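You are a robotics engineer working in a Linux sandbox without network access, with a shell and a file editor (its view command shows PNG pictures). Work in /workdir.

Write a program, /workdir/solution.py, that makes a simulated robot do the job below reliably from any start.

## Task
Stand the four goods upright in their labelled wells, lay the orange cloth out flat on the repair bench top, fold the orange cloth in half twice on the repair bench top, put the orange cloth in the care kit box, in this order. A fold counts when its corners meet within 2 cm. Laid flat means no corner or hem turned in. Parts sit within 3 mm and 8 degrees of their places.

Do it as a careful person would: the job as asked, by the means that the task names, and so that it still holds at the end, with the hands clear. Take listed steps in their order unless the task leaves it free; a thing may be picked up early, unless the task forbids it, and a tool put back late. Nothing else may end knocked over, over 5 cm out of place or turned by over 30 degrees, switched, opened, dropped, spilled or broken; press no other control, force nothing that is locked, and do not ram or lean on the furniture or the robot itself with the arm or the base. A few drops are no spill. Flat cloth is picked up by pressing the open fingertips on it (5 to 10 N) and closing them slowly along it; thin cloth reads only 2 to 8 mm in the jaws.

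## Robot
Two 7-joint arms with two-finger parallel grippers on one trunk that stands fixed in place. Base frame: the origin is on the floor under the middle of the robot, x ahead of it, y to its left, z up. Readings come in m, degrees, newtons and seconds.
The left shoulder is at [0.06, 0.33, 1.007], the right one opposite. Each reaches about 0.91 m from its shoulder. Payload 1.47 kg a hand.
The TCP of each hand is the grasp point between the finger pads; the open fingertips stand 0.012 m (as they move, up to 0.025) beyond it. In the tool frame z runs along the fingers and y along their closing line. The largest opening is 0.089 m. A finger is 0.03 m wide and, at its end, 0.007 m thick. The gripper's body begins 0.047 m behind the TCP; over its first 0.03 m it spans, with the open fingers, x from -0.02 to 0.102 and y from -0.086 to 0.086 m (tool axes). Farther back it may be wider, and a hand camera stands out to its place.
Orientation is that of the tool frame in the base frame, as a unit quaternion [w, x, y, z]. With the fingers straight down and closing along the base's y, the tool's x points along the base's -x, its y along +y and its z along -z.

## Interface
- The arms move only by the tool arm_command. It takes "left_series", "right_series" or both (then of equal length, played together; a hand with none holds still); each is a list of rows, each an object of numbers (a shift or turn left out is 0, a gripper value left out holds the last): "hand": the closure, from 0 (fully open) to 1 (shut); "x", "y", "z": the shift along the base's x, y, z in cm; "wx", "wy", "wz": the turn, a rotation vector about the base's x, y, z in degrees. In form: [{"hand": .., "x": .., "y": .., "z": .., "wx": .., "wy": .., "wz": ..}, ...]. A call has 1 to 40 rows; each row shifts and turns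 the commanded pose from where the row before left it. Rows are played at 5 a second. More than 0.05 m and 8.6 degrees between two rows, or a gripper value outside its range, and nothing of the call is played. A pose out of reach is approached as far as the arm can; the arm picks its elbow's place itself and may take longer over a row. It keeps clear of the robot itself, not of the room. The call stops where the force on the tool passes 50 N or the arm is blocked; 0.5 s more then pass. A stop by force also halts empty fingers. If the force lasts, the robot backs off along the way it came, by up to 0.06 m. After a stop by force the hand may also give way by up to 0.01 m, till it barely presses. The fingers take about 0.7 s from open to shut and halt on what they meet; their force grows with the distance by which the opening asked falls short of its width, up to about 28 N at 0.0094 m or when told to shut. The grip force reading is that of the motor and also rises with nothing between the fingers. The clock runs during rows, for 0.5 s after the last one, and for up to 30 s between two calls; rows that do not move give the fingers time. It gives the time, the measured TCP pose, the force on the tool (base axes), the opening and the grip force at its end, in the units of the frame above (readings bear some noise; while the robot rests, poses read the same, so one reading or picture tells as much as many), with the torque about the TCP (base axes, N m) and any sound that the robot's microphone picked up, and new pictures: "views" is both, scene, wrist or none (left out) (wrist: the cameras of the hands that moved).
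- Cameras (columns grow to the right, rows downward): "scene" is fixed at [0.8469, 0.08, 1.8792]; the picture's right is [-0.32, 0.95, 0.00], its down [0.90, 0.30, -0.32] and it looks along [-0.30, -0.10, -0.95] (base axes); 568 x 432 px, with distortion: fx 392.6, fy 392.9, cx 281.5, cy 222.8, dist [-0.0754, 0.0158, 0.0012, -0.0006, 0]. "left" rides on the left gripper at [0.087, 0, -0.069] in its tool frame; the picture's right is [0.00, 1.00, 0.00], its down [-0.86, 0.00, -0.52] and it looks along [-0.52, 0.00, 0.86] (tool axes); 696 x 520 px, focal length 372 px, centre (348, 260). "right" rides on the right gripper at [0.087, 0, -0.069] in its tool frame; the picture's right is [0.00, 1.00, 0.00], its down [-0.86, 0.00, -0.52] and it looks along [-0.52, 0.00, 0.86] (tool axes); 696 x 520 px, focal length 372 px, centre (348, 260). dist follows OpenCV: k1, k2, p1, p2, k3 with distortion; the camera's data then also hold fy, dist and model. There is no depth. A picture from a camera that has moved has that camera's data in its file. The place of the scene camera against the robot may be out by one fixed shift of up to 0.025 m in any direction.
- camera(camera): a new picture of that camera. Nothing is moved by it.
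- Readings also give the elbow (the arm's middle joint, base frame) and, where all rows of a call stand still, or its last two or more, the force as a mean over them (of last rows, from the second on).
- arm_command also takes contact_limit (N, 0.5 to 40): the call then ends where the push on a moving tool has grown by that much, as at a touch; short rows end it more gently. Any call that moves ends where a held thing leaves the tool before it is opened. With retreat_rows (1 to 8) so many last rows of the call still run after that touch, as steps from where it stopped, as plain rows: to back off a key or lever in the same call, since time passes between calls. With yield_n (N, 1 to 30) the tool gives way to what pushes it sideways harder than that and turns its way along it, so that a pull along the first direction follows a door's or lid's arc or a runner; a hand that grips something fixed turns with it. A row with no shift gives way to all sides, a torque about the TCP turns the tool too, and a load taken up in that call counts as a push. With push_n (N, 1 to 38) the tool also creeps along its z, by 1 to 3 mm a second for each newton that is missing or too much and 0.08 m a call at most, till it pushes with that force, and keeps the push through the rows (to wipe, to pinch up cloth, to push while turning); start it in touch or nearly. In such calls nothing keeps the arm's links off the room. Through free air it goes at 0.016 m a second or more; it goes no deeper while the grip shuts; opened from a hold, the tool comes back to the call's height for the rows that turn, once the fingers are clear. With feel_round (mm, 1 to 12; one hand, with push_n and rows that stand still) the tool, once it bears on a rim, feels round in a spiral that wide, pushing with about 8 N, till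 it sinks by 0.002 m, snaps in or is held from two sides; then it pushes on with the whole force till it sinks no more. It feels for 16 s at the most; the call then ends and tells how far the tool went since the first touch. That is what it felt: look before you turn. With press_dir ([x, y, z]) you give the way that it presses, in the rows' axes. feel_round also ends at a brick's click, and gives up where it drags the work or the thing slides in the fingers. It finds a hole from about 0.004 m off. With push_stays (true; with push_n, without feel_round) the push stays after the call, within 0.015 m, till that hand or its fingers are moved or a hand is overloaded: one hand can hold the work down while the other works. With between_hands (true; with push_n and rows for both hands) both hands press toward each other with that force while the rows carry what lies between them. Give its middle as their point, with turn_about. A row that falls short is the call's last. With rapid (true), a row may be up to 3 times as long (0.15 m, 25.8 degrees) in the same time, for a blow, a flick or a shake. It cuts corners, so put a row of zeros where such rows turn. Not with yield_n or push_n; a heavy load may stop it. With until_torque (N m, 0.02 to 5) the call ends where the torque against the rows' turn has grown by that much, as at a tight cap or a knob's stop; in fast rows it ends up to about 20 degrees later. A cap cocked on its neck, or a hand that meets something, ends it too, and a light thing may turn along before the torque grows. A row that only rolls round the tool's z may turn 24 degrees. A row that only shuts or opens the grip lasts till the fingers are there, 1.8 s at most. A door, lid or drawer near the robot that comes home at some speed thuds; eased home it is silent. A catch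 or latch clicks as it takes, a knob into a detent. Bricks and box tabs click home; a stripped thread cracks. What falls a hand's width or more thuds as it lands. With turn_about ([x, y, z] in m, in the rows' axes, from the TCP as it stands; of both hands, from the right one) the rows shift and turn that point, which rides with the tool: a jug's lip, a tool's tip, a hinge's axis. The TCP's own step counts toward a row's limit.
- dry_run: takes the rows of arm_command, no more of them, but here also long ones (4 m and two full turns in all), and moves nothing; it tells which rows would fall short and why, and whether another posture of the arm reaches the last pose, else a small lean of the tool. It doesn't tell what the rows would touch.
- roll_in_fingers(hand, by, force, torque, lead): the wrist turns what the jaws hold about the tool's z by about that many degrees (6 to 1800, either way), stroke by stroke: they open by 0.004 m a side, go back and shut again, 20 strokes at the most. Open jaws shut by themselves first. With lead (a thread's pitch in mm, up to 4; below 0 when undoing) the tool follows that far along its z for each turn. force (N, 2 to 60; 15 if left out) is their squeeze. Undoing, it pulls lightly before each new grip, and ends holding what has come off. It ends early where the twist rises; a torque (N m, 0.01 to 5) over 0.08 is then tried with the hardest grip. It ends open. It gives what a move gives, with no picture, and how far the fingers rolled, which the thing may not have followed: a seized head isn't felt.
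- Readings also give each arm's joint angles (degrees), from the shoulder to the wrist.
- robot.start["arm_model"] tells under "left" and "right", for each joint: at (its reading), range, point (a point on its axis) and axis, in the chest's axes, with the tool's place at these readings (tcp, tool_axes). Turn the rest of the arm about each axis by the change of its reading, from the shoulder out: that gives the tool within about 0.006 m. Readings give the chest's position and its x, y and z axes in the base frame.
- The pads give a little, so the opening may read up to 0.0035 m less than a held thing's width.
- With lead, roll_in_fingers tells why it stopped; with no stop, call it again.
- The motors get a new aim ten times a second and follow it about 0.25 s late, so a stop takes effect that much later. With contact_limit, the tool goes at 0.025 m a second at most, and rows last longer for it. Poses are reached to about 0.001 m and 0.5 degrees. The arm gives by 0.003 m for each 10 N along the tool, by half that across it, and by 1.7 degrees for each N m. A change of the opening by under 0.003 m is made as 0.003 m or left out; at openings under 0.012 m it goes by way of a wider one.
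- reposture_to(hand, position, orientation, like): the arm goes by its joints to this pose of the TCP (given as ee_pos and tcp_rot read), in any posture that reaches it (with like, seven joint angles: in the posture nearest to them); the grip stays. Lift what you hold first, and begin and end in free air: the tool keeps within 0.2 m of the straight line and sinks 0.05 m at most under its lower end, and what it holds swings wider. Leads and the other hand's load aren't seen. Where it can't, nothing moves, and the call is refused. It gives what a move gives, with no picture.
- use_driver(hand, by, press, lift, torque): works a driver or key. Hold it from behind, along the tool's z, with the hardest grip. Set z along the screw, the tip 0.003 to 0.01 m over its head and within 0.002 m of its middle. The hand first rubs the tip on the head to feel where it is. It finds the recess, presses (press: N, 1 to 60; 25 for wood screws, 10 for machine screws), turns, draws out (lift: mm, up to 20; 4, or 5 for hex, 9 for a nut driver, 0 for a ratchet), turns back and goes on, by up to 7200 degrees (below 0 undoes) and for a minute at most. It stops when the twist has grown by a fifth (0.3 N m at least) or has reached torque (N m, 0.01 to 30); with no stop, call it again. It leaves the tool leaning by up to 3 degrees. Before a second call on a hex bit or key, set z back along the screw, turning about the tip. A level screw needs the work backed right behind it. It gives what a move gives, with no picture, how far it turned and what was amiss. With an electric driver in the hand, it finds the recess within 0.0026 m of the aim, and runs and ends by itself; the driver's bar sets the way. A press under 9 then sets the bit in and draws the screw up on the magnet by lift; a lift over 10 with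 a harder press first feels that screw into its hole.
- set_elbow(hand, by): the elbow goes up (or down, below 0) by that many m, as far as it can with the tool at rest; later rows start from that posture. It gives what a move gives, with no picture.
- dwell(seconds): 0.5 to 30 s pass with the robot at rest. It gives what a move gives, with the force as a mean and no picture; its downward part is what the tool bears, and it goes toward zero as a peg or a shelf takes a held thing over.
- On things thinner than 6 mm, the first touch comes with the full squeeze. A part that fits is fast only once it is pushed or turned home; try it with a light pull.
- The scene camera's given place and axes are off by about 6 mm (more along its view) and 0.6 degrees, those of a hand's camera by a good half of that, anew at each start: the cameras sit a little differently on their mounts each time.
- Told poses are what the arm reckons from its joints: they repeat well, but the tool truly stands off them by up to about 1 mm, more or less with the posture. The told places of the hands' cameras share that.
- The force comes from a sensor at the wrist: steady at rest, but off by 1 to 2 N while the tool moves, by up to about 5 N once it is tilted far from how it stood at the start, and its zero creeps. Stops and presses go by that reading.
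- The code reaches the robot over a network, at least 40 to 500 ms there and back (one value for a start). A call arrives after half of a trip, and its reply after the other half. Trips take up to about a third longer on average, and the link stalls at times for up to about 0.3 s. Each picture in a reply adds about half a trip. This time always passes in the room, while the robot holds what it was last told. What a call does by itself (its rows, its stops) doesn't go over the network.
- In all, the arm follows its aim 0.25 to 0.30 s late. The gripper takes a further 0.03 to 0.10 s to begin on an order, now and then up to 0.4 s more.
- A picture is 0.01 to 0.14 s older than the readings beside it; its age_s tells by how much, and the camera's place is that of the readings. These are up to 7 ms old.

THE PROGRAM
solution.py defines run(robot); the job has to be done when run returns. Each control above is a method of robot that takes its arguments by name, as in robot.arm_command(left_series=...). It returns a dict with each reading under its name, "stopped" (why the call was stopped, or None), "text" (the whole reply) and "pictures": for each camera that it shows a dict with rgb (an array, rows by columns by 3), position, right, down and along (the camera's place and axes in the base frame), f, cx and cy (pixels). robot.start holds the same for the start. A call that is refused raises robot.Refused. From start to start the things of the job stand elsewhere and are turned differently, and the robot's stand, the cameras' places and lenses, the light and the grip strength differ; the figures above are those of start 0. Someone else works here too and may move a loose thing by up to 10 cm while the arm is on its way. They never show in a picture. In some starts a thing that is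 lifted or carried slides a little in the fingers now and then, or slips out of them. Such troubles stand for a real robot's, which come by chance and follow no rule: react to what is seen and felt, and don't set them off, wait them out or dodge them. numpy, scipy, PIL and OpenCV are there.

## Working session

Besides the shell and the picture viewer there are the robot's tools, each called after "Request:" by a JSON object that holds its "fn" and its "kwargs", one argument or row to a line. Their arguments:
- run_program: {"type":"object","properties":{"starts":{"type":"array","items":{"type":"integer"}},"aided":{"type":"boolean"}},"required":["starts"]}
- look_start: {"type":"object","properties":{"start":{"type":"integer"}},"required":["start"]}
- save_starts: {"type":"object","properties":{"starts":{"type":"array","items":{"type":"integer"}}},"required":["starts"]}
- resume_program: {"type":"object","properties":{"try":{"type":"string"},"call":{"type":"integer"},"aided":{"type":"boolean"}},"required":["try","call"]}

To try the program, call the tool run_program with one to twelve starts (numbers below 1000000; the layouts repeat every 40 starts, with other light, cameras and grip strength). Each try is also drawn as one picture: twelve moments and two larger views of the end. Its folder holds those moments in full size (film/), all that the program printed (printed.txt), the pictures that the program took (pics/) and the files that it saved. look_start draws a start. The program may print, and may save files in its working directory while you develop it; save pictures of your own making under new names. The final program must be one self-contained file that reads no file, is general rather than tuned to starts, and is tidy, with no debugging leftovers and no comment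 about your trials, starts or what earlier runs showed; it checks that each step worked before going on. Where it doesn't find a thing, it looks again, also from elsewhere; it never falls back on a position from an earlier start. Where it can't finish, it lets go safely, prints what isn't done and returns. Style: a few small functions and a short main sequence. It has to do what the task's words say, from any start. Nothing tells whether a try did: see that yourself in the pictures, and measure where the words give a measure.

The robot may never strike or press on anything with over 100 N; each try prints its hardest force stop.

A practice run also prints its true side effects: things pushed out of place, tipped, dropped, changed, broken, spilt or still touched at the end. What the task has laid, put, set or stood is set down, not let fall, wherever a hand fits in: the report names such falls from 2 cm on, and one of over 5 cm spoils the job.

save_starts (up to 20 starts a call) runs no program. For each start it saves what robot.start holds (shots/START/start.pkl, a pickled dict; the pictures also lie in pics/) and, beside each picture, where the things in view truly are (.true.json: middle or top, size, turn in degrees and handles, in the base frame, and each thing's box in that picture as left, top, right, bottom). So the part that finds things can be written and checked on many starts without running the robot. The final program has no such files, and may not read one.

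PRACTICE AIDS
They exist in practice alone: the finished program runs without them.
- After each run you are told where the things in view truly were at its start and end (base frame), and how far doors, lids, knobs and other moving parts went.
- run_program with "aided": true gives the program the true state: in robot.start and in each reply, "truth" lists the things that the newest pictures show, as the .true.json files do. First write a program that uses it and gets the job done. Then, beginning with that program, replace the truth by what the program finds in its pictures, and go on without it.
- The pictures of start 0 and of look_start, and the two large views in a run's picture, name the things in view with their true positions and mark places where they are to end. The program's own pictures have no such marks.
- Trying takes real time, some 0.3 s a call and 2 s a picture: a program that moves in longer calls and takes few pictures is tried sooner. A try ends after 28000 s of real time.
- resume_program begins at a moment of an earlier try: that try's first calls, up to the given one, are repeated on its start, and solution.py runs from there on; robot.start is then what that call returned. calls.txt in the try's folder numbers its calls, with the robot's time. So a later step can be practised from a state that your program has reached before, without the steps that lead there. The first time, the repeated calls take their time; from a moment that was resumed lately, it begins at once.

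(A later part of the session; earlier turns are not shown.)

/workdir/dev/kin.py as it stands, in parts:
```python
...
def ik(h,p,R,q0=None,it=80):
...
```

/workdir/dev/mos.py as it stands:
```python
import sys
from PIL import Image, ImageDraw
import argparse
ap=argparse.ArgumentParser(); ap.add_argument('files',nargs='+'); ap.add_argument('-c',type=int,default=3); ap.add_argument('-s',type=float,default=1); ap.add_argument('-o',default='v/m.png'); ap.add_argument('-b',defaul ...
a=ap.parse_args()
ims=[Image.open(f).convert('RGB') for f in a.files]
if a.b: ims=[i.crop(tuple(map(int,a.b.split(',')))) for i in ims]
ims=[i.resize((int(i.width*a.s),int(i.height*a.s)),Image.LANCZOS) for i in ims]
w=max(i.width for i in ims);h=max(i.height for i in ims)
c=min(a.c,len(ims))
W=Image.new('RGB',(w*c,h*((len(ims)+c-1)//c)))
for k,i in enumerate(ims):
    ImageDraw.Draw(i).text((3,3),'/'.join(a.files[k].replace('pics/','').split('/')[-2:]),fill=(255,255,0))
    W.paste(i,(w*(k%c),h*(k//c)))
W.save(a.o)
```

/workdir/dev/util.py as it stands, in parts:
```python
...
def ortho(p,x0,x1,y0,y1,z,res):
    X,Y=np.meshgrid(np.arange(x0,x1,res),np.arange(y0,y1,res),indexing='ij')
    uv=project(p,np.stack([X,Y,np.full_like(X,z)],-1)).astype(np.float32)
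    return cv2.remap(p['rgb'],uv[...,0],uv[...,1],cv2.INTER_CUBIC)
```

View /workdir/v/m.png

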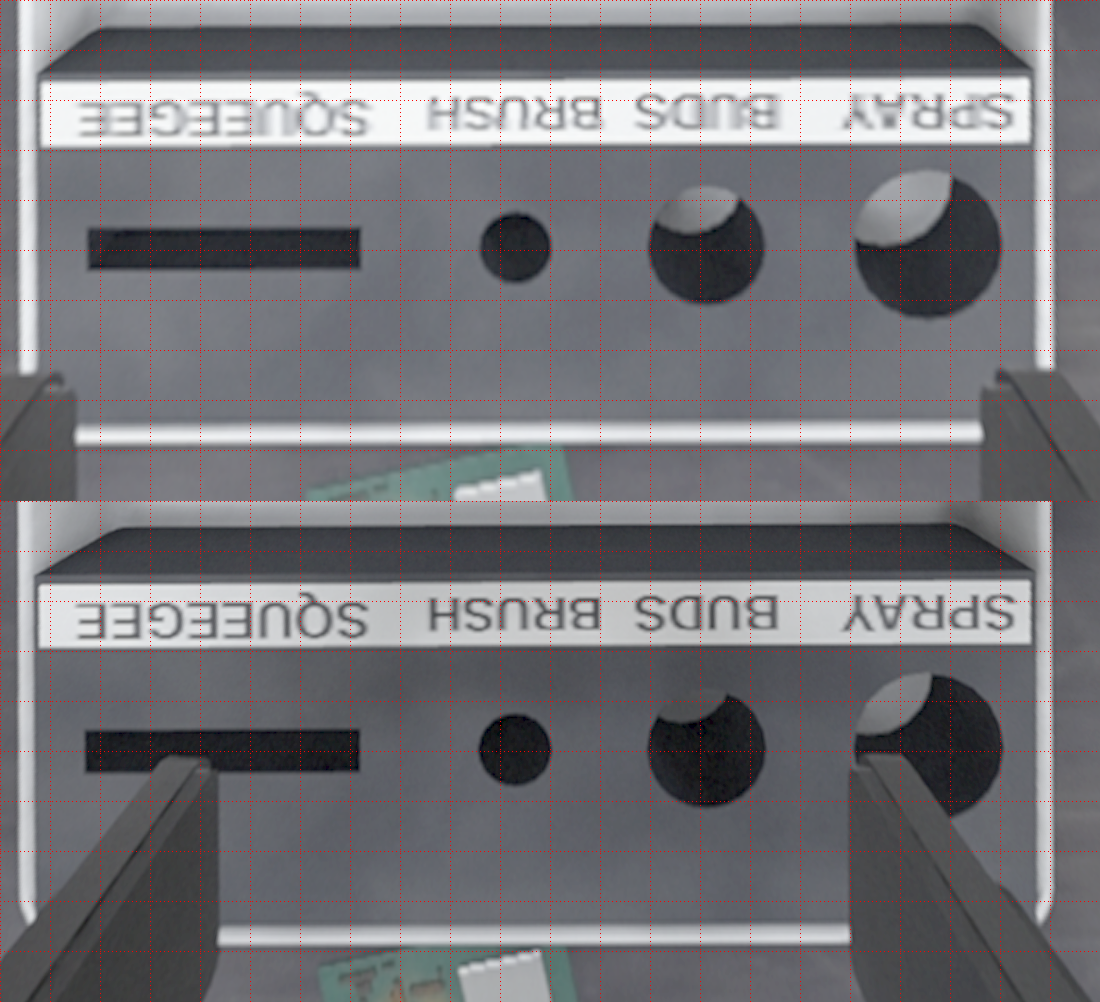

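```bash
cd /workdir && cat > dev/base0.py <<'E'
import numpy as np, cv2, pickle, time, json
from scipy.spatial.transform import Rotation as Rot

SHOULDER = {'left': np.array([0.06, 0.33, 1.007]), 'right': np.array([0.06, -0.33, 1.007])}
def orient(head=0.0, tilt=0.0, spin=0.0):
    return Rot.from_euler('ZYZ', [head, -tilt, spin], degrees=True).as_matrix() @ np.diag([1.0, -1.0, -1.0])
def closure(w): return float(np.clip(1 - w / 0.089, 0, 1))

class Rig:
    def __init__(self, robot):
        self.robot = robot; self.last = robot.start; self.t0=time.time()
    def pose(self, h):
        w, x, y, z = self.last[h + '_tcp_rot']
        return np.array(self.last[h + '_ee_pos']), Rot.from_quat([x, y, z, w]).as_matrix()
    def rows(self, h, p, R, n, hand=None):
        p0, R0 = self.pose(h)
        d = (np.array(p) - p0) * 100 / n
        w = Rot.from_matrix(R @ R0.T).as_rotvec(degrees=True) / n if R is not None else np.zeros(3)
        r = dict(x=d[0], y=d[1], z=d[2], wx=w[0], wy=w[1], wz=w[2])
        r = {k: float(v) for k, v in r.items()}
        if hand is not None: r['hand'] = hand
        return [dict(r) for _ in range(n)]
    def move(self, goals, step=0.04, hand=None, **kw):
        n = 1
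        for h, (p, R) in goals.items():
            p0, R0 = self.pose(h)
            a = 0 if R is None else np.degrees(Rot.from_matrix(R @ R0.T).magnitude())
            n = max(n, int(np.ceil(np.linalg.norm(p - p0) / step)), int(np.ceil(a / 8)))
        n = min(n, 40)
        return self.cmd(**{h + '_series': self.rows(h, p, R, n, hand) for h, (p, R) in goals.items()}, **kw)
    def cmd(self, **kw):
        self.last = r = self.robot.arm_command(**kw)
        if r['stopped']: print('STOP', r['stopped'][:90])
        for k in r:
            if 'reach' in k or 'sound' in k: print(k, r[k])
        return r
    def home(self):
        for h, s in (('left', 1), ('right', -1)):
            x, y, z, w = Rot.from_matrix(orient(-s * 15, 20)).as_quat()
            like = [15, 0, 0, 100, 0, 100, 0]
            self.last = self.robot.reposture_to(hand=h, position=[0.52, s * 0.24, 1.06], orientation=[w, x, y, z], like=like)
            print(h, self.last[h + '_joint angles'], self.last['time_s'])
    def cloth(self):
        return [t for t in self.last['truth'] if t['name'] == 'orange cloth'][0]
    def say(self, tag):
        r=self.last
        c=self.cloth()
        print(tag, 't', r['time_s'], 'real %.0f' % (time.time()-self.t0), 'L', r['left_ee_pos'], r['left_opening'], r['left_ft_force'], 'R', r['right_ee_pos'], r['right_opening'], r['right_ft_force'], '\n    ', c['own_corners'], c['lies_open'], c['top_z'])
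    def pinch(self, h, xy, R, w=0.04, n=6, force=7):
        self.move({h: (np.r_[xy, 0.86], R)}, hand=closure(w))
        self.move({h: (np.r_[xy, 0.792], R)}, step=0.02)
        self.cmd(**{h + '_series': [{}]*4 + [dict(hand=closure(v)) for v in np.linspace(w, 0, n+1)[1:]]}, push_n=force)
E
python3 - <<'E'
import sys;sys.path.insert(0,'/workdir/dev')
from kin import *
from base0 import orient
for h,s in (('left',1),('right',-1)):
    print(ik(h,np.array([.52,s*.24,1.06]),orient(-s*15,20),[15,0,0,100,0,100,0]))
E
cat dev/base0.py > solution.py; cat >> solution.py <<'E'
def run(robot):
    g = Rig(robot)
    c = np.array(g.cloth()['own_corners'][1]); m=np.array(g.cloth()['centre'])
    g.home()
    d=(m-c)[:2]; d/=np.linalg.norm(d)
    g.pinch('right', c[:2]+d*0.015, orient(0,0))
    g.cmd(right_series=[{}], views='both'); g.say('pinched')
    g.move({'right': (np.array([0.6,-0.05,0.95]), orient(0,0)), 'left': (np.array([0.55,0.3,0.95]), orient(-80,80))}, step=0.02, views='both'); g.say('lift')
    g.move({'right': (np.array([0.62,-0.03,1.1]), orient(30,30)), 'left': (np.array([0.55,0.3,1.0]), orient(-80,100))}, step=0.02, views='both'); g.say('lift')
    g.move({'right': (np.array([0.62,-0.03,1.25]), orient(30,45)), 'left': (np.array([0.55,0.3,1.0]), orient(-80,110))}, step=0.02, views='both'); g.say('lift')
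    g.cmd(right_series=[{}]*10, left_series=[{}]*10, views='both'); g.say('wait')
    g.move({'right': (np.array([0.62,0.12,1.2]), orient(30,45)), 'left': (np.array([0.55,0.35,1.0]), orient(-80,80))}, step=0.02); 
    g.move({'right': (np.array([0.66,-0.1,0.9]), orient(30,10)), 'left': (np.array([0.55,0.3,1.0]), orient(-80,70))}, step=0.02, views='both'); g.say('lay')
E
```

```text
(array([ 13.44812061, -17.16486038,  -2.64648702, 125.85162283,
         0.8383036 ,  51.34762881,  -4.61844586]), np.float64(5.000369117942956e-05))
(array([ 13.43533651, -17.16379922,  -2.68783274, 125.87367917,
         0.84019176,  51.33377662,  -4.67521007]), np.float64(5.045485617856741e-05))
```

Request:
{"fn": "run_program", "kwargs": {
  "starts": [0],
  "aided": true
}}

```text
start 0: the program ran to its end; ended at 41 s after 12 calls; force stops 0; side effects: ck cloth is still touched; picture: runs/005_start0/film.png
truly, at the start (base frame, m): screen spray middle [0.541, -0.165, 0.808], turned -173.0 degrees; green tube of cotton buds middle [0.593, -0.424, 0.801], turned 177.0 degrees; red dust brush middle [0.646, -0.253, 0.815], turned -89.0 degrees; yellow felt squeegee middle [0.646, -0.321, 0.802], turned -89.0 degrees; orange cloth middle [0.58, 0.022, 0.783], its own corners [[0.541, 0.015, 0.761], [0.585, -0.088, 0.761], [0.517, -0.04, 0.761], [0.646, 0.075, 0.768]], 20% lying open; repair bench top top [0.825, 0.26, 0.76], turned -90.0 degrees; care kit box top [0.615, 0.28, 0.764], turned -90.0 degrees; bagged phone case middle [0.587, -0.823, 0.903], turned 160.0 degrees; care kit box middle [0.65, 0.28, 0.773], turned -90.0 degrees; bagged phone case middle [0.625, -0.823, 0.903], turned 160.0 degrees; bagged phone case middle [0.663, -0.823,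 0.903], turned 160.0 degrees
truly, at the end (base frame, m): screen spray middle [0.541, -0.165, 0.808], turned -173.0 degrees; green tube of cotton buds middle [0.593, -0.424, 0.801], turned 177.0 degrees; red dust brush middle [0.646, -0.253, 0.815], turned -89.0 degrees; yellow felt squeegee middle [0.646, -0.321, 0.802], turned -89.0 degrees; orange cloth middle [0.652, -0.033, 0.784], its own corners [[0.606, 0.025, 0.763], [0.67, -0.099, 0.859], [0.597, 0.018, 0.761], [0.672, 0.063, 0.763]], 24% lying open; repair bench top top [0.825, 0.26, 0.76], turned -90.0 degrees; care kit box top [0.615, 0.28, 0.764], turned -90.0 degrees; goods stand middle [0.646, -0.235, 0.771], turned -89.0 degrees; care kit box middle [0.65, 0.28, 0.773], turned -90.0 degrees; opened phone middle [0.988, -0.071, 0.768], turned -78.0 degrees; phone main board middle [0.84, 0.26, 0.761], turned -78.0 degrees; clear screen guard middle [1.021, -0.015, 0.763], turned -89.0 degrees; screen guard liner middle [1.023, -0.015, 0.763], turned -89.0 degrees; tweezers leg middle [1.016, -0.208, 0.767], turned to -0.0 degrees (shut 0.0, open 5.0); job card middle [0.795, 0.5, 0.76], turned -90.0 degrees; steel tweezers middle [1.026, -0.211, 0.767], turned -50.0 degrees
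truly, parts that move: tweezers leg turns from 0 (shut) to 5 (open) degrees: -0 at the start, -0 to -0 on the way, -0 at the end
left [-28.9, -21.3, 34.3, 125.4, 18.9, 53.7, -18.2] 3.8
right [-28.4, -21.0, 33.8, 125.3, 18.5, 53.6, -17.8] 7.9
pinched t 17.7 real 37 L [0.52, 0.2403, 1.0601] 0.0889 [0.1, 0.0, -0.2] R [0.5863, -0.071, 0.786] 0.002 [-0.3, 0.5, 7.3] 
     [[0.543, 0.012, 0.761], [0.588, -0.078, 0.76], [0.508, -0.044, 0.761], [0.646, 0.075, 0.766]] 0.2 0.82
lift t 21.4 real 55 L [0.5497, 0.2997, 0.9506] 0.0889 [1.8, -2.4, -0.3] R [0.5977, -0.0526, 0.9453] 0.002 [0.1, 0.2, -0.2] 
     [[0.551, -0.011, 0.761], [0.602, -0.066, 0.916], [0.546, -0.048, 0.824], [0.648, 0.077, 0.765]] 0.2 0.932
lift t 24.6 real 69 L [0.5499, 0.2997, 0.9999] 0.0889 [2.5, -2.3, -1.1] R [0.6205, -0.0301, 1.0997] 0.002 [0.0, -2.9, 2.0] 
     [[0.601, 0.017, 0.84], [0.643, -0.024, 1.066], [0.595, -0.005, 0.827], [0.678, -0.014, 0.761]] 0.17 1.083
lift t 28.0 real 82 L [0.5494, 0.2999, 0.9999] 0.0889 [2.6, -2.6, -0.8] R [0.6191, -0.0302, 1.25] 0.002 [-0.9, -3.6, 2.4] 
     [[0.601, 0.009, 0.982], [0.648, -0.02, 1.223], [0.621, -0.028, 0.987], [0.673, -0.023, 0.864]] 0.16 1.239
wait t 31.6 real 93 L [0.5494, 0.2999, 0.9998] 0.0889 [2.4, -2.6, -0.9] R [0.6193, -0.0302, 1.25] 0.002 [-0.5, -3.6, 2.7] 
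     [[0.609, 0.018, 0.986], [0.649, -0.021, 1.223], [0.614, -0.022, 0.985], [0.681, -0.034, 0.865]] 0.16 1.239
lay t 39.8 real 120 L [0.5504, 0.2999, 0.9996] 0.0889 [1.7, -2.0, -0.6] R [0.66, -0.0995, 0.8989] 0.002 [0.1, -0.3, 1.1] 
     [[0.606, 0.025, 0.763], [0.67, -0.099, 0.859], [0.597, 0.018, 0.761], [0.672, 0.063, 0.763]] 0.24 0.882
```

```bash
cd /workdir && ls runs/005_start0/pics/*.png | xargs -n1 basename | tr '\n' ' '; cd runs/005_start0/pics; L=($(ls *_left.png)); R=($(ls *_right.png)); S=($(ls *_scene.png)); cd /workdir; P=runs/005_start0/pics; python3 dev/mos.py $P/${R[1]} $P/${L[1]} $P/${L[2]} $P/${L[4]} $P/${R[5]} $P/${S[5]} $P/${L[5]} $P/${R[6]} runs/005_start0/film/08* -c 3 -s 0.8
```

```text
000_left.png 000_right.png 000_scene.png 008_right.png 008_scene.png 009_left.png 009_right.png 009_scene.png 010_left.png 010_right.png 010_scene.png 011_left.png 011_right.png 011_scene.png 012_left.png 012_right.png 012_scene.png 014_left.png 014_right.png 014_scene.png 
```

View /workdir/v/m.png

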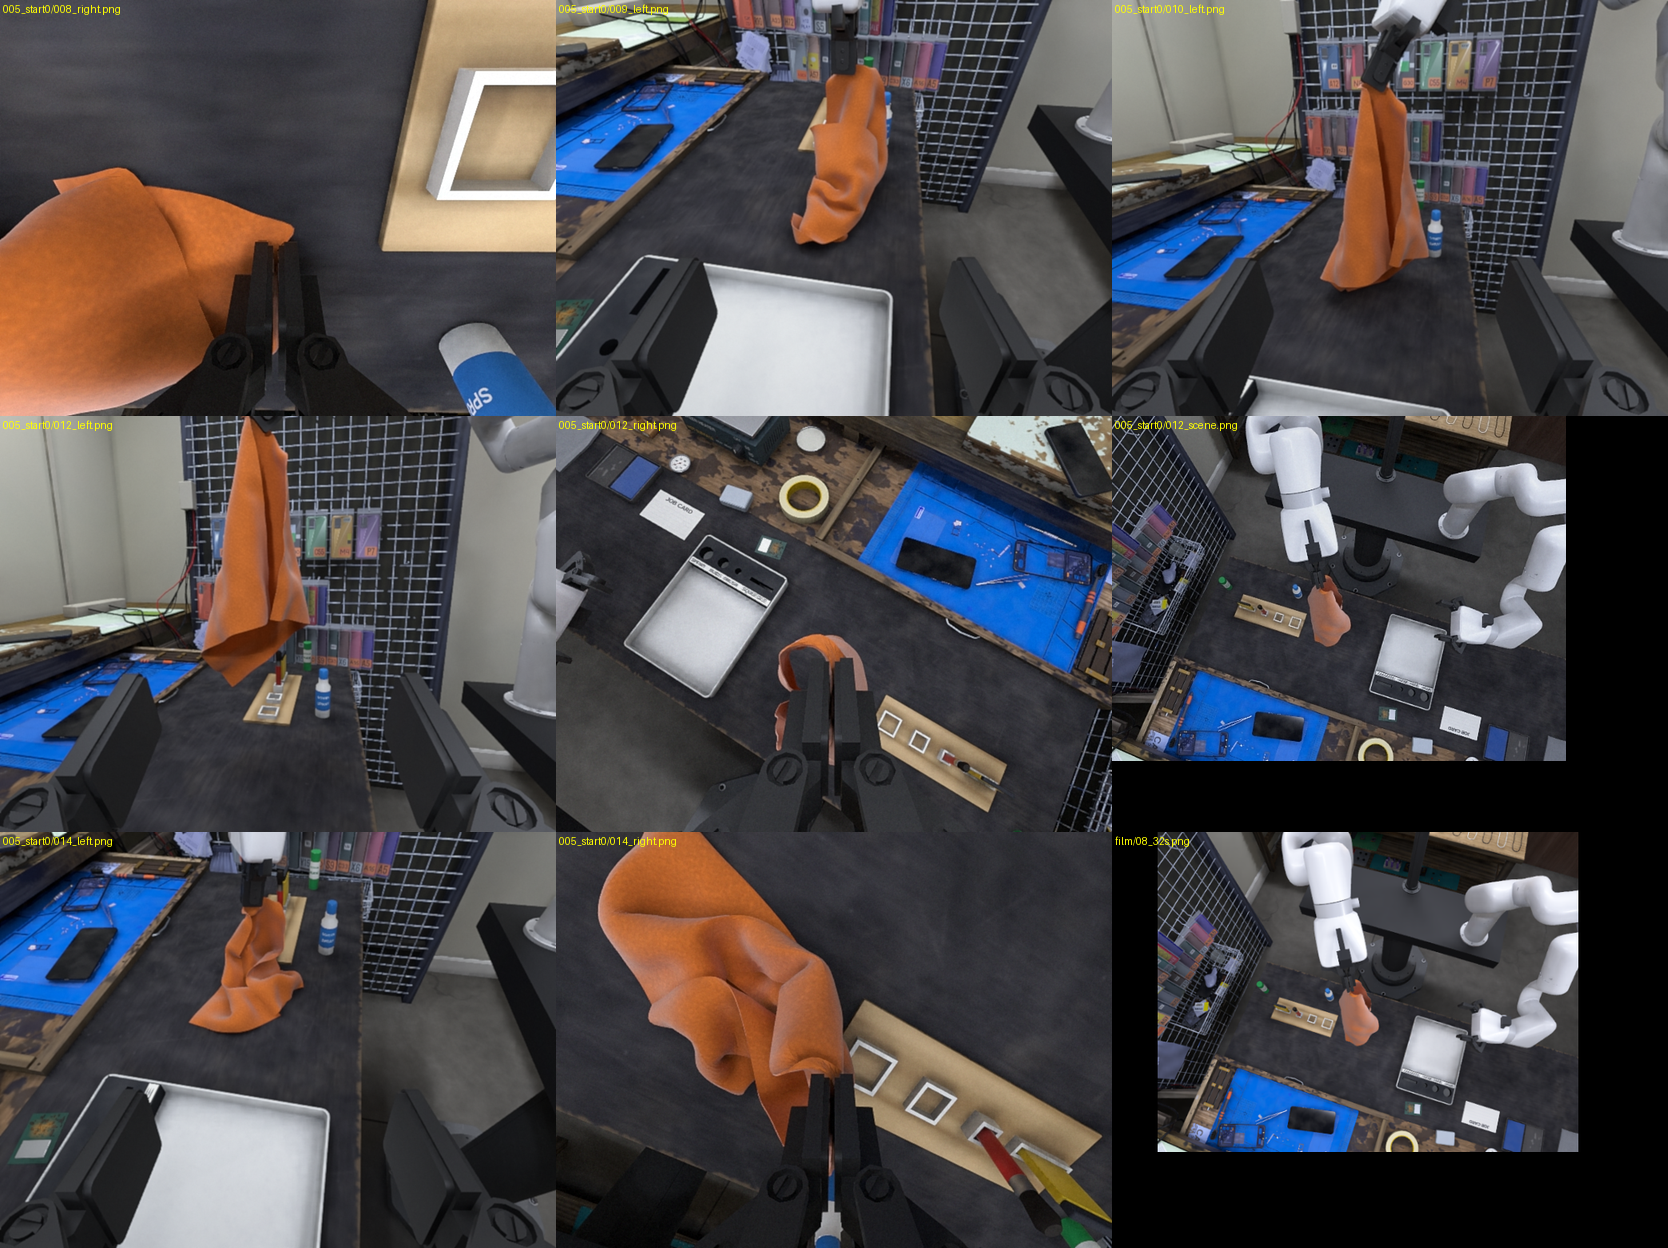

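```bash
cd /workdir && which gcc g++ cc; cat > dev/cl0.py <<'E'
import sys; sys.path.insert(0,'/workdir/dev')
from base0 import *
from util import project, ray, onz, ortho
X0,X1,Y0,Y1,RES=0.40,0.92,-0.36,0.42,0.001
def orange(rgb):
    f=cv2.GaussianBlur(rgb,(0,0),0.7).astype(np.float32)/255
    hsv=cv2.cvtColor(f,cv2.COLOR_RGB2HSV)
    return ((hsv[...,0]>9)&(hsv[...,0]<32)&(hsv[...,1]>0.5)&(hsv[...,2]>0.2)).astype(np.uint8)
def outline(p,z=0.762):
    o=ortho(p,X0,X1,Y0,Y1,z,RES)
    m=cv2.morphologyEx(orange(o),cv2.MORPH_CLOSE,np.ones((5,5),np.uint8))
    m=cv2.morphologyEx(m,cv2.MORPH_OPEN,np.ones((3,3),np.uint8))
    c=max(cv2.findContours(m,cv2.RETR_EXTERNAL,cv2.CHAIN_APPROX_NONE)[0],key=cv2.contourArea)[:,0]
    return np.c_[X0+c[:,1]*RES,Y0+c[:,0]*RES],o
def look(g,yc,tag):
    g.move({'right':(np.array([0.62,yc-0.05,1.17]),orient(10,28)),'left':(np.array([0.55,yc+0.28,1.05]),orient(0,10))},hand=0.0,views='both')
    c,o=outline(g.last['pictures']['right'])
    for k,q in enumerate(g.cloth()['own_corners']):
        u=(int((q[1]-Y0)/RES),int((q[0]-X0)/RES));cv2.circle(o,u,4,(0,255,255),1);cv2.putText(o,str(k),u,0,0.5,(0,255,255))
    cv2.imwrite(f'o_{tag}.png',o[...,::-1]);g.say(tag)
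    return c
def pinch2(g,goals,w=0.04,force=7,zhi=0.87):
    g.move({h:(np.r_[p,zhi],R) for h,(p,R) in goals.items()},hand=closure(w))
    g.move({h:(np.r_[p,0.792],R) for h,(p,R) in goals.items()},step=0.025)
    for h in goals:
        g.cmd(**{h+'_series':[{}]*4+[dict(hand=closure(v)) for v in np.linspace(w,0,6)[1:]]},push_n=force)
        g.say('pinch '+h)
E
cat > solution.py <<'E'
import sys; sys.path.insert(0,'/workdir/dev')
from cl0 import *
def run(robot):
    g = Rig(robot)
    yc=[t for t in g.last['truth'] if t['name']=='care kit box' and 'top' in t][0]['top'][1]-0.25
    g.home()
    c=look(g,yc,'0')
    D=np.linalg.norm(c[:,None]-c[None],axis=2);i,j=np.unravel_index(D.argmax(),D.shape)
    a,b=sorted([c[i],c[j]],key=lambda p:p[1]);d=(b-a)/np.linalg.norm(b-a)
    RL,RR=orient(45),orient(-45)
    pinch2(g,{'left':(b-d*0.015,RL),'right':(a+d*0.015,RR)})
    w=0.09
    g.move({'left':(np.array([0.66,yc+w,1.04]),orient(0,15,45)),'right':(np.array([0.66,yc-w,1.04]),orient(0,15,-45))},step=0.03,views='scene');g.say('up')
    r=g.cmd(left_series=[{}]*2,right_series=[{}]*2)
    f0=r['right_ft_force'][1]-r['left_ft_force'][1]
    for k in range(12):
        r=g.cmd(left_series=[dict(y=1.0),{},{}],right_series=[dict(y=-1.0),{},{}]);w+=0.01
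        f=(r['right_ft_force'][1]-r['left_ft_force'][1]-f0)/2
        print('%.2f %.2f'%(2*w,f),r['left_opening'],r['right_opening'])
        if f>1.0:break
    w-=0.005
    g.move({'left':(np.array([0.74,yc+w,1.04]),orient(0,25,45)),'right':(np.array([0.74,yc-w,1.04]),orient(0,25,-45))},step=0.03,views='both');g.say('taut')
    g.move({'left':(np.array([0.53,yc+w,0.80]),RL),'right':(np.array([0.53,yc-w,0.80]),RR)},step=0.02);g.say('laid')
    g.cmd(left_series=[dict(hand=0.6),dict(z=2),dict(z=4),dict(z=4)],right_series=[dict(hand=0.6),dict(z=2),dict(z=4),dict(z=4)])
    look(g,yc,'1')
E
```

```text
which: no gcc in (/usr/local/sbin:/usr/local/bin:/usr/sbin:/usr/bin:/sbin:/bin)
which: no g++ in (/usr/local/sbin:/usr/local/bin:/usr/sbin:/usr/bin:/sbin:/bin)
which: no cc in (/usr/local/sbin:/usr/local/bin:/usr/sbin:/usr/bin:/sbin:/bin)
```

Request:
{"fn": "run_program", "kwargs": {
  "starts": [10,22,27,30],
  "aided": true
}}

```text
start 10: the program ran to its end; ended at 52 s after 25 calls; force stops 0; side effects: none; picture: runs/006_start10/film.png
truly, at the start (base frame, m): screen spray middle [0.505, -0.316, 0.808], turned 73.0 degrees; green tube of cotton buds middle [0.501, -0.43, 0.801], turned -67.0 degrees; red dust brush middle [0.642, -0.309, 0.815], turned -61.0 degrees; yellow felt squeegee middle [0.675, -0.369, 0.802], turned -61.0 degrees; orange cloth middle [0.613, 0.015, 0.777], its own corners [[0.577, -0.013, 0.761], [0.651, -0.088, 0.761], [0.57, -0.046, 0.769], [0.63, 0.166, 0.762]], 27% lying open; repair bench top top [0.825, 0.26, 0.76], turned -90.0 degrees; care kit box top [0.615, 0.28, 0.764], turned -90.0 degrees; bagged phone case middle [0.587, -0.823, 0.903], turned 160.0 degrees; bagged phone case middle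 [0.625, -0.823, 0.903], turned 160.0 degrees; bagged phone case middle [0.663, -0.823, 0.903], turned 160.0 degrees
truly, at the end (base frame, m): screen spray middle [0.505, -0.316, 0.808], turned 73.0 degrees; green tube of cotton buds middle [0.501, -0.43, 0.801], turned -67.0 degrees; red dust brush middle [0.642, -0.309, 0.815], turned -61.0 degrees; yellow felt squeegee middle [0.675, -0.369, 0.802], turned -61.0 degrees; orange cloth middle [0.529, 0.047, 0.767], its own corners [[0.686, 0.03, 0.761], [0.514, -0.136, 0.761], [0.601, 0.027, 0.761], [0.51, 0.239, 0.765]], 54% lying open; repair bench top top [0.825, 0.26, 0.76], turned -90.0 degrees; care kit box top [0.606, 0.288, 0.764], turned -93.0 degrees; care kit box middle [0.642, 0.286, 0.773], turned -93.0 degrees; phone main board middle [0.84, 0.26, 0.761], turned -78.0 degrees; job card middle [0.795, 0.5, 0.76], turned -90.0 degrees
truly, parts that move: tweezers leg turns from 0 (shut) to 5 (open) degrees: -0 at the start, -0 to -0 on the way, -0 at the end
left [-29.2, -21.3, 34.6, 125.3, 18.7, 53.6, -18.1] 3.3
right [-29.1, -21.1, 34.4, 125.1, 18.9, 53.9, -18.1] 7.1
0 t 10.0 real 16 L [0.5505, 0.3089, 1.0501] 0.0887 [0.1, 0.3, 0.1] R [0.6202, -0.0212, 1.1696] 0.0887 [0.0, -0.2, 0.1] 
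     [[0.577, -0.013, 0.761], [0.651, -0.088, 0.761], [0.57, -0.046, 0.769], [0.63, 0.166, 0.762]] 0.27 0.809
pinch left t 18.6 real 40 L [0.6326, 0.1476, 0.7859] 0.0015 [-0.7, 0.0, 7.1] R [0.6493, -0.0785, 0.7918] 0.0401 [0.0, -0.1, 0.1] 
     [[0.578, -0.011, 0.761], [0.645, -0.096, 0.761], [0.575, -0.045, 0.77], [0.636, 0.158, 0.76]] 0.27 0.806
pinch right t 22.1 real 58 L [0.6325, 0.1477, 0.7859] 0.0015 [-0.5, 0.0, 6.8] R [0.6507, -0.0775, 0.7853] 0.0015 [0.9, 1.2, 6.8] 
     [[0.579, -0.008, 0.761], [0.651, -0.091, 0.76], [0.576, -0.049, 0.773], [0.636, 0.158, 0.76]] 0.26 0.803
up t 24.6 real 77 L [0.6581, 0.1206, 1.0341] 0.0015 [0.0, -0.4, 0.0] R [0.6579, -0.0621, 1.0342] 0.0015 [0.3, 0.0, 0.1] 
     [[0.674, 0.01, 0.761], [0.672, -0.07, 1.0], [0.615, -0.039, 0.888], [0.65, 0.127, 0.999]] 0.18 1.017
0.20 0.00 0.0015 0.0015
0.22 0.00 0.0015 0.0015
0.24 0.05 0.0015 0.0015
0.26 0.10 0.0015 0.0015
0.28 0.00 0.0015 0.0015
0.30 0.05 0.0015 0.0015
0.32 0.05 0.0015 0.0015
0.34 0.05 0.0015 0.0015
0.36 0.00 0.0015 0.0015
0.38 0.20 0.0015 0.0015
0.40 0.75 0.0015 0.0015
0.42 2.30 0.0015 0.0015
taut t 42.3 real 169 L [0.7404, 0.2359, 1.0399] 0.0015 [0.0, -0.9, -0.4] R [0.7404, -0.1757, 1.0394] 0.0015 [0.0, 1.1, 0.0] 
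     [[0.715, 0.028, 0.826], [0.76, -0.184, 1.008], [0.699, 0.014, 0.884], [0.74, 0.24, 0.998]] 0.21 1.025
laid t 46.5 real 192 L [0.5309, 0.2338, 0.8004] 0.0015 [0.3, -1.0, 0.1] R [0.5305, -0.1751, 0.8] 0.0015 [-0.1, 1.3, 0.4] 
     [[0.683, 0.018, 0.761], [0.534, -0.183, 0.762], [0.599, 0.015, 0.761], [0.524, 0.236, 0.765]] 0.47 0.802
1 t 51.7 real 208 L [0.55, 0.3087, 1.0497] 0.0883 [-0.1, 0.2, -0.4] R [0.6202, -0.0205, 1.1702] 0.0887 [-0.1, -0.1, 0.5] 
     [[0.686, 0.03, 0.761], [0.514, -0.136, 0.761], [0.601, 0.027, 0.761], [0.51, 0.239, 0.765]] 0.54 0.794

start 22: the program ran to its end; ended at 39 s after 17 calls; force stops 0; side effects: none; picture: runs/006_start22/film.png
truly, at the start (base frame, m): screen spray middle [0.607, -0.258, 0.814], turned -115.0 degrees; green tube of cotton buds middle [0.669, -0.398, 0.801], turned -117.0 degrees; red dust brush middle [0.566, -0.3, 0.815], turned -88.0 degrees; yellow felt squeegee middle [0.568, -0.368, 0.802], turned -88.0 degrees; orange cloth middle [0.69, 0.017, 0.78], its own corners [[0.637, 0.01, 0.761], [0.686, -0.077, 0.761], [0.628, -0.026, 0.77], [0.72, 0.133, 0.761]], 21% lying open; repair bench top top [0.825, 0.26, 0.76], turned -90.0 degrees; care kit box top [0.615, 0.28, 0.764], turned -90.0 degrees; goods stand middle [0.565, -0.282, 0.771], turned -88.0 degrees; care kit box middle [0.65, 0.28, 0.773], turned -90.0 degrees
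truly, at the end (base frame, m): screen spray middle [0.607, -0.258, 0.814], turned -115.0 degrees; green tube of cotton buds middle [0.669, -0.398, 0.801], turned -117.0 degrees; red dust brush middle [0.566, -0.3, 0.815], turned -88.0 degrees; yellow felt squeegee middle [0.568, -0.368, 0.802], turned -88.0 degrees; orange cloth middle [0.525, 0.01, 0.769], its own corners [[0.571, -0.101, 0.761], [0.542, -0.135, 0.761], [0.543, 0.032, 0.761], [0.577, 0.17, 0.761]], 28% lying open; repair bench top top [0.825, 0.26, 0.76], turned -90.0 degrees; care kit box top [0.613, 0.284, 0.764], turned -91.0 degrees; care kit box middle [0.649, 0.283, 0.773], turned -91.0 degrees; phone main board middle [0.84, 0.26, 0.761], turned -78.0 degrees; job card middle [0.795, 0.5, 0.76], turned -90.0 degrees
truly, parts that move: tweezers leg turns from 0 (shut) to 5 (open) degrees: -0 at the start, -0 to -0 on the way, -0 at the end
left [-28.1, -20.8, 33.8, 125.2, 17.9, 53.5, -17.2] 3.5
right [-28.9, -21.1, 34.3, 125.2, 18.7, 53.6, -17.7] 6.6
0 t 9.4 real 15 L [0.55, 0.3084, 1.0504] 0.0888 [-0.2, 0.0, -0.1] R [0.62, -0.0201, 1.1695] 0.0888 [0.1, -0.2, -0.3] 
     [[0.637, 0.01, 0.761], [0.686, -0.077, 0.761], [0.628, -0.026, 0.77], [0.72, 0.133, 0.761]] 0.21 0.816
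pinch left t 16.9 real 40 L [0.7029, 0.133, 0.7882] 0.008 [-1.9, 0.4, 8.6] R [0.6788, -0.0604, 0.793] 0.0396 [-0.3, 0.1, 0.0] 
     [[0.638, 0.018, 0.761], [0.687, -0.077, 0.761], [0.63, -0.018, 0.762], [0.716, 0.139, 0.76]] 0.23 0.804
pinch right t 20.5 real 79 L [0.7028, 0.133, 0.7882] 0.008 [-1.7, 0.4, 8.4] R [0.681, -0.059, 0.7878] 0.0036 [0.0, 0.1, 7.1] 
     [[0.635, 0.014, 0.761], [0.689, -0.079, 0.761], [0.624, -0.015, 0.761], [0.716, 0.139, 0.76]] 0.22 0.805
up t 23.0 real 105 L [0.6577, 0.1215, 1.0338] 0.002 [-0.1, -0.2, -0.1] R [0.6584, -0.0612, 1.0337] 0.0036 [0.0, -0.1, -0.3] 
     [[0.657, -0.051, 0.91], [0.659, -0.087, 0.968], [0.599, -0.012, 0.948], [0.672, 0.155, 0.943]] 0.2 1.026
0.20 0.10 0.002 0.0036
0.22 0.35 0.002 0.0036
0.24 0.75 0.002 0.0036
0.26 3.35 0.002 0.0032
taut t 30.1 real 154 L [0.7397, 0.1563, 1.0404] 0.002 [-0.2, -1.3, -0.6] R [0.7413, -0.0967, 1.0405] 0.0032 [0.4, 1.0, -0.5] 
     [[0.729, -0.085, 0.908], [0.757, -0.123, 0.978], [0.697, 0.035, 0.918], [0.77, 0.185, 0.95]] 0.21 1.047
laid t 34.2 real 181 L [0.532, 0.1546, 0.8014] 0.002 [0.2, -0.7, 0.2] R [0.5306, -0.0954, 0.8006] 0.0032 [0.3, 0.9, 0.2] 
     [[0.572, -0.101, 0.761], [0.531, -0.136, 0.761], [0.544, 0.032, 0.761], [0.579, 0.166, 0.761]] 0.28 0.801
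1 t 38.9 real 198 L [0.5497, 0.3098, 1.0491] 0.0888 [-0.4, -0.3, -0.4] R [0.6194, -0.0201, 1.17] 0.0888 [0.2, 0.0, -0.2] 
     [[0.571, -0.101, 0.761], [0.542, -0.135, 0.761], [0.543, 0.032, 0.761], [0.577, 0.17, 0.761]] 0.28 0.795

start 27: the program ran to its end; ended at 64 s after 20 calls; force stops 0; side effects: none; picture: runs/006_start27/film.png
truly, at the start (base frame, m): screen spray middle [0.723, -0.297, 0.808], turned 1.0 degrees; green tube of cotton buds middle [0.76, -0.417, 0.801], turned 76.0 degrees; red dust brush middle [0.564, -0.344, 0.815], turned -92.0 degrees; yellow felt squeegee middle [0.561, -0.412, 0.802], turned -92.0 degrees; orange cloth middle [0.586, 0.008, 0.787], its own corners [[0.541, -0.011, 0.761], [0.627, -0.05, 0.761], [0.585, -0.044, 0.838], [0.583, 0.127, 0.761]], 20% lying open; repair bench top top [0.825, 0.26, 0.76], turned -90.0 degrees; care kit box top [0.615, 0.28, 0.764], turned -90.0 degrees; bagged phone case middle [0.587, -0.823, 0.903], turned 160.0 degrees; bagged phone case middle [0.625, -0.823, 0.903], turned 160.0 degrees; care kit box middle [0.65, 0.28, 0.773], turned -90.0 degrees; bagged phone case middle [0.663, -0.823, 0.903], turned 160.0 degrees; bagged phone case middle [0.701, -0.823, 0.903], turned 160.0 degrees
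truly, at the end (base frame, m): screen spray middle [0.723, -0.297, 0.808], turned 1.0 degrees; green tube of cotton buds middle [0.76, -0.417, 0.801], turned 76.0 degrees; red dust brush middle [0.564, -0.344, 0.815], turned -92.0 degrees; yellow felt squeegee middle [0.561, -0.412, 0.802], turned -92.0 degrees; orange cloth middle [0.548, -0.003, 0.768], its own corners [[0.626, -0.018, 0.76], [0.515, -0.114, 0.762], [0.684, -0.023, 0.761], [0.53, 0.187, 0.798]], 46% lying open; repair bench top top [0.825, 0.26, 0.76], turned -90.0 degrees; care kit box top [0.614, 0.28, 0.764], turned -90.0 degrees; care kit box middle [0.65, 0.28, 0.773], turned -90.0 degrees; phone main board middle [0.84, 0.26, 0.761], turned -78.0 degrees; job card middle [0.795, 0.5, 0.76], turned -90.0 degrees
truly, parts that move: tweezers leg turns from 0 (shut) to 5 (open) degrees: -0 at the start, -0 to -0 on the way, -0 at the end
left [-28.8, -21.1, 34.2, 125.3, 18.6, 53.6, -18.1] 3.7
right [-29.0, -21.0, 34.5, 125.0, 18.3, 53.8, -17.9] 7.8
0 t 11.0 real 17 L [0.5507, 0.3086, 1.0501] 0.0888 [0.1, -0.8, -0.3] R [0.6205, -0.0199, 1.1698] 0.0888 [-0.3, 0.1, -0.2] 
     [[0.541, -0.011, 0.761], [0.627, -0.05, 0.761], [0.585, -0.044, 0.838], [0.583, 0.127, 0.761]] 0.2 0.84
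pinch left t 21.4 real 47 L [0.5917, 0.1123, 0.7867] 0.0016 [-0.8, -0.2, 7.6] R [0.6319, -0.0624, 0.7915] 0.0396 [0.0, -0.1, 0.4] 
     [[0.541, -0.01, 0.761], [0.627, -0.048, 0.761], [0.591, -0.04, 0.837], [0.59, 0.11, 0.78]] 0.19 0.837
pinch right t 34.5 real 118 L [0.5917, 0.1123, 0.7867] 0.0016 [-0.7, 0.0, 7.4] R [0.633, -0.0614, 0.7859] 0.0024 [-0.5, 0.1, 7.0] 
     [[0.539, -0.002, 0.761], [0.614, -0.049, 0.761], [0.604, -0.041, 0.832], [0.59, 0.11, 0.78]] 0.19 0.832
up t 37.3 real 142 L [0.6584, 0.1216, 1.0343] 0.0016 [0.2, -0.7, -0.6] R [0.659, -0.0611, 1.0343] 0.0024 [-0.3, -0.1, 0.0] 
     [[0.614, -0.071, 0.865], [0.657, -0.068, 0.995], [0.608, 0.006, 0.999], [0.658, 0.119, 1.027]] 0.22 1.052
0.20 0.35 0.0016 0.0024
0.22 0.35 0.0016 0.0024
0.24 0.05 0.0016 0.0024
0.26 0.10 0.0016 0.0024
0.28 0.10 0.0016 0.0024
0.30 0.15 0.0016 0.0024
0.32 1.35 0.0016 0.0024
taut t 52.6 real 228 L [0.7405, 0.1853, 1.0406] 0.0016 [0.5, -1.7, -0.2] R [0.7403, -0.1249, 1.0409] 0.0024 [0.0, 0.6, 0.4] 
     [[0.73, -0.016, 0.838], [0.737, -0.116, 0.994], [0.801, -0.017, 0.865], [0.741, 0.183, 1.033]] 0.28 1.049
laid t 57.5 real 253 L [0.5363, 0.1844, 0.8118] 0.0016 [3.5, 0.4, 19.5] R [0.5302, -0.1256, 0.7982] 0.0024 [0.0, 0.4, 0.3] 
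     [[0.626, -0.018, 0.76], [0.514, -0.114, 0.762], [0.684, -0.023, 0.762], [0.534, 0.182, 0.805]] 0.41 0.815
1 t 63.3 real 274 L [0.5501, 0.3103, 1.0509] 0.0888 [0.3, -0.8, -0.5] R [0.6205, -0.0198, 1.1702] 0.0884 [0.0, -0.3, -0.6] 
     [[0.626, -0.018, 0.76], [0.515, -0.114, 0.762], [0.684, -0.023, 0.761], [0.53, 0.187, 0.798]] 0.46 0.798

start 30: the program ran to its end; ended at 52 s after 25 calls; force stops 0; side effects: none; picture: runs/006_start30/film.png
truly, at the start (base frame, m): screen spray middle [0.488, -0.336, 0.808], turned 72.0 degrees; green tube of cotton buds middle [0.724, -0.275, 0.801], turned 149.0 degrees; red dust brush middle [0.571, -0.335, 0.815], turned -88.0 degrees; yellow felt squeegee middle [0.574, -0.403, 0.802], turned -88.0 degrees; orange cloth middle [0.619, 0.033, 0.78], its own corners [[0.584, 0.0, 0.761], [0.682, -0.07, 0.761], [0.623, -0.052, 0.782], [0.604, 0.17, 0.761]], 27% lying open; repair bench top top [0.825, 0.26, 0.76], turned -90.0 degrees; care kit box top [0.615, 0.28, 0.764], turned -90.0 degrees; bagged phone case middle [0.587, -0.823, 0.903], turned 160.0 degrees; care kit box middle [0.65, 0.28, 0.773], turned -90.0 degrees; bagged phone case middle [0.625, -0.823, 0.903], turned 160.0 degrees; bagged phone case middle [0.663, -0.823, 0.903], turned 160.0 degrees
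truly, at the end (base frame, m): screen spray middle [0.488, -0.336, 0.808], turned 72.0 degrees; green tube of cotton buds middle [0.724, -0.275, 0.801], turned 149.0 degrees; red dust brush middle [0.571, -0.335, 0.815], turned -88.0 degrees; yellow felt squeegee middle [0.574, -0.403, 0.802], turned -88.0 degrees; orange cloth middle [0.622, -0.171, 0.774], its own corners [[0.679, -0.161, 0.762], [0.533, -0.161, 0.767], [0.687, -0.144, 0.763], [0.721, -0.081, 0.761]], 32% lying open; repair bench top top [0.825, 0.26, 0.76], turned -90.0 degrees; care kit box top [0.625, 0.26, 0.764], turned -88.0 degrees; care kit box middle [0.661, 0.261, 0.773], turned -88.0 degrees; phone main board middle [0.84, 0.26, 0.761], turned -78.0 degrees; job card middle [0.795, 0.5, 0.76], turned -90.0 degrees
truly, parts that move: tweezers leg turns from 0 (shut) to 5 (open) degrees: -0 at the start, -0 to -0 on the way, -0 at the end; holder clamp knob turns from 0 (shut) to 5400 (open) degrees: 0 at the start, 0 to 0 on the way, 0 at the end
left [-28.7, -21.2, 34.0, 125.4, 18.8, 53.6, -18.3] 3.5
right [-28.6, -21.1, 34.0, 125.3, 18.7, 53.6, -18.1] 7.4
0 t 9.7 real 15 L [0.5501, 0.3104, 1.0493] 0.0888 [-0.1, 0.0, 0.3] R [0.6196, -0.0187, 1.1691] 0.0888 [0.4, 0.6, -0.1] 
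     [[0.584, 0.0, 0.761], [0.682, -0.07, 0.761], [0.623, -0.052, 0.782], [0.604, 0.17, 0.761]] 0.27 0.81
pinch left t 18.1 real 39 L [0.5941, 0.1514, 0.7917] 0.0281 [-0.3, 0.9, 6.2] R [0.6717, -0.0588, 0.7902] 0.04 [0.7, 0.3, 0.2] 
     [[0.584, 0.0, 0.761], [0.682, -0.07, 0.761], [0.623, -0.052, 0.782], [0.615, 0.155, 0.761]] 0.26 0.81
pinch right t 21.4 real 58 L [0.5941, 0.1514, 0.7917] 0.0281 [0.1, 0.7, 5.9] R [0.6733, -0.0585, 0.7859] 0.0016 [-0.4, -0.5, 6.7] 
     [[0.584, 0.0, 0.761], [0.685, -0.074, 0.76], [0.622, -0.052, 0.777], [0.615, 0.155, 0.761]] 0.25 0.808
STOP stopped in row 3 (left hand): the held thing left the tool; the commanded pose is now the 
up t 22.8 real 68 L [0.6102, 0.1435, 0.8514] 0.0281 [0.3, 0.0, 0.4] R [0.6685, -0.0598, 0.8451] 0.0016 [0.6, 0.1, -0.1] 
     [[0.584, 0.0, 0.761], [0.679, -0.069, 0.81], [0.621, -0.051, 0.786], [0.615, 0.155, 0.761]] 0.24 0.839
0.20 0.25 0.0281 0.0016
0.22 -0.05 0.0281 0.0016
0.24 0.10 0.0281 0.0016
0.26 0.20 0.0281 0.0016
0.28 0.00 0.0281 0.0016
0.30 0.10 0.0281 0.0016
0.32 0.30 0.0281 0.0016
0.34 0.15 0.0281 0.0016
0.36 0.00 0.0281 0.0016
0.38 -0.05 0.0281 0.0016
0.40 0.30 0.0281 0.0016
0.42 0.15 0.0281 0.0016
taut t 42.4 real 171 L [0.7399, 0.2356, 1.0395] 0.0281 [0.4, -0.1, 0.3] R [0.7401, -0.1757, 1.0404] 0.0016 [0.5, 0.2, 0.0] 
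     [[0.709, -0.146, 0.78], [0.762, -0.164, 0.994], [0.618, -0.095, 0.807], [0.718, -0.06, 0.761]] 0.17 1.025
laid t 46.6 real 198 L [0.5297, 0.2356, 0.8001] 0.0281 [0.1, 0.1, 0.8] R [0.5304, -0.1752, 0.8001] 0.0016 [0.3, 0.5, 0.8] 
     [[0.683, -0.16, 0.761], [0.54, -0.166, 0.768], [0.692, -0.142, 0.763], [0.722, -0.079, 0.761]] 0.31 0.799
1 t 51.9 real 216 L [0.5508, 0.3101, 1.0508] 0.0888 [0.0, 0.0, 0.5] R [0.6201, -0.0199, 1.17] 0.0888 [0.1, 0.5, 0.0] 
     [[0.679, -0.161, 0.762], [0.533, -0.161, 0.767], [0.687, -0.144, 0.763], [0.721, -0.081, 0.761]] 0.32 0.8
```

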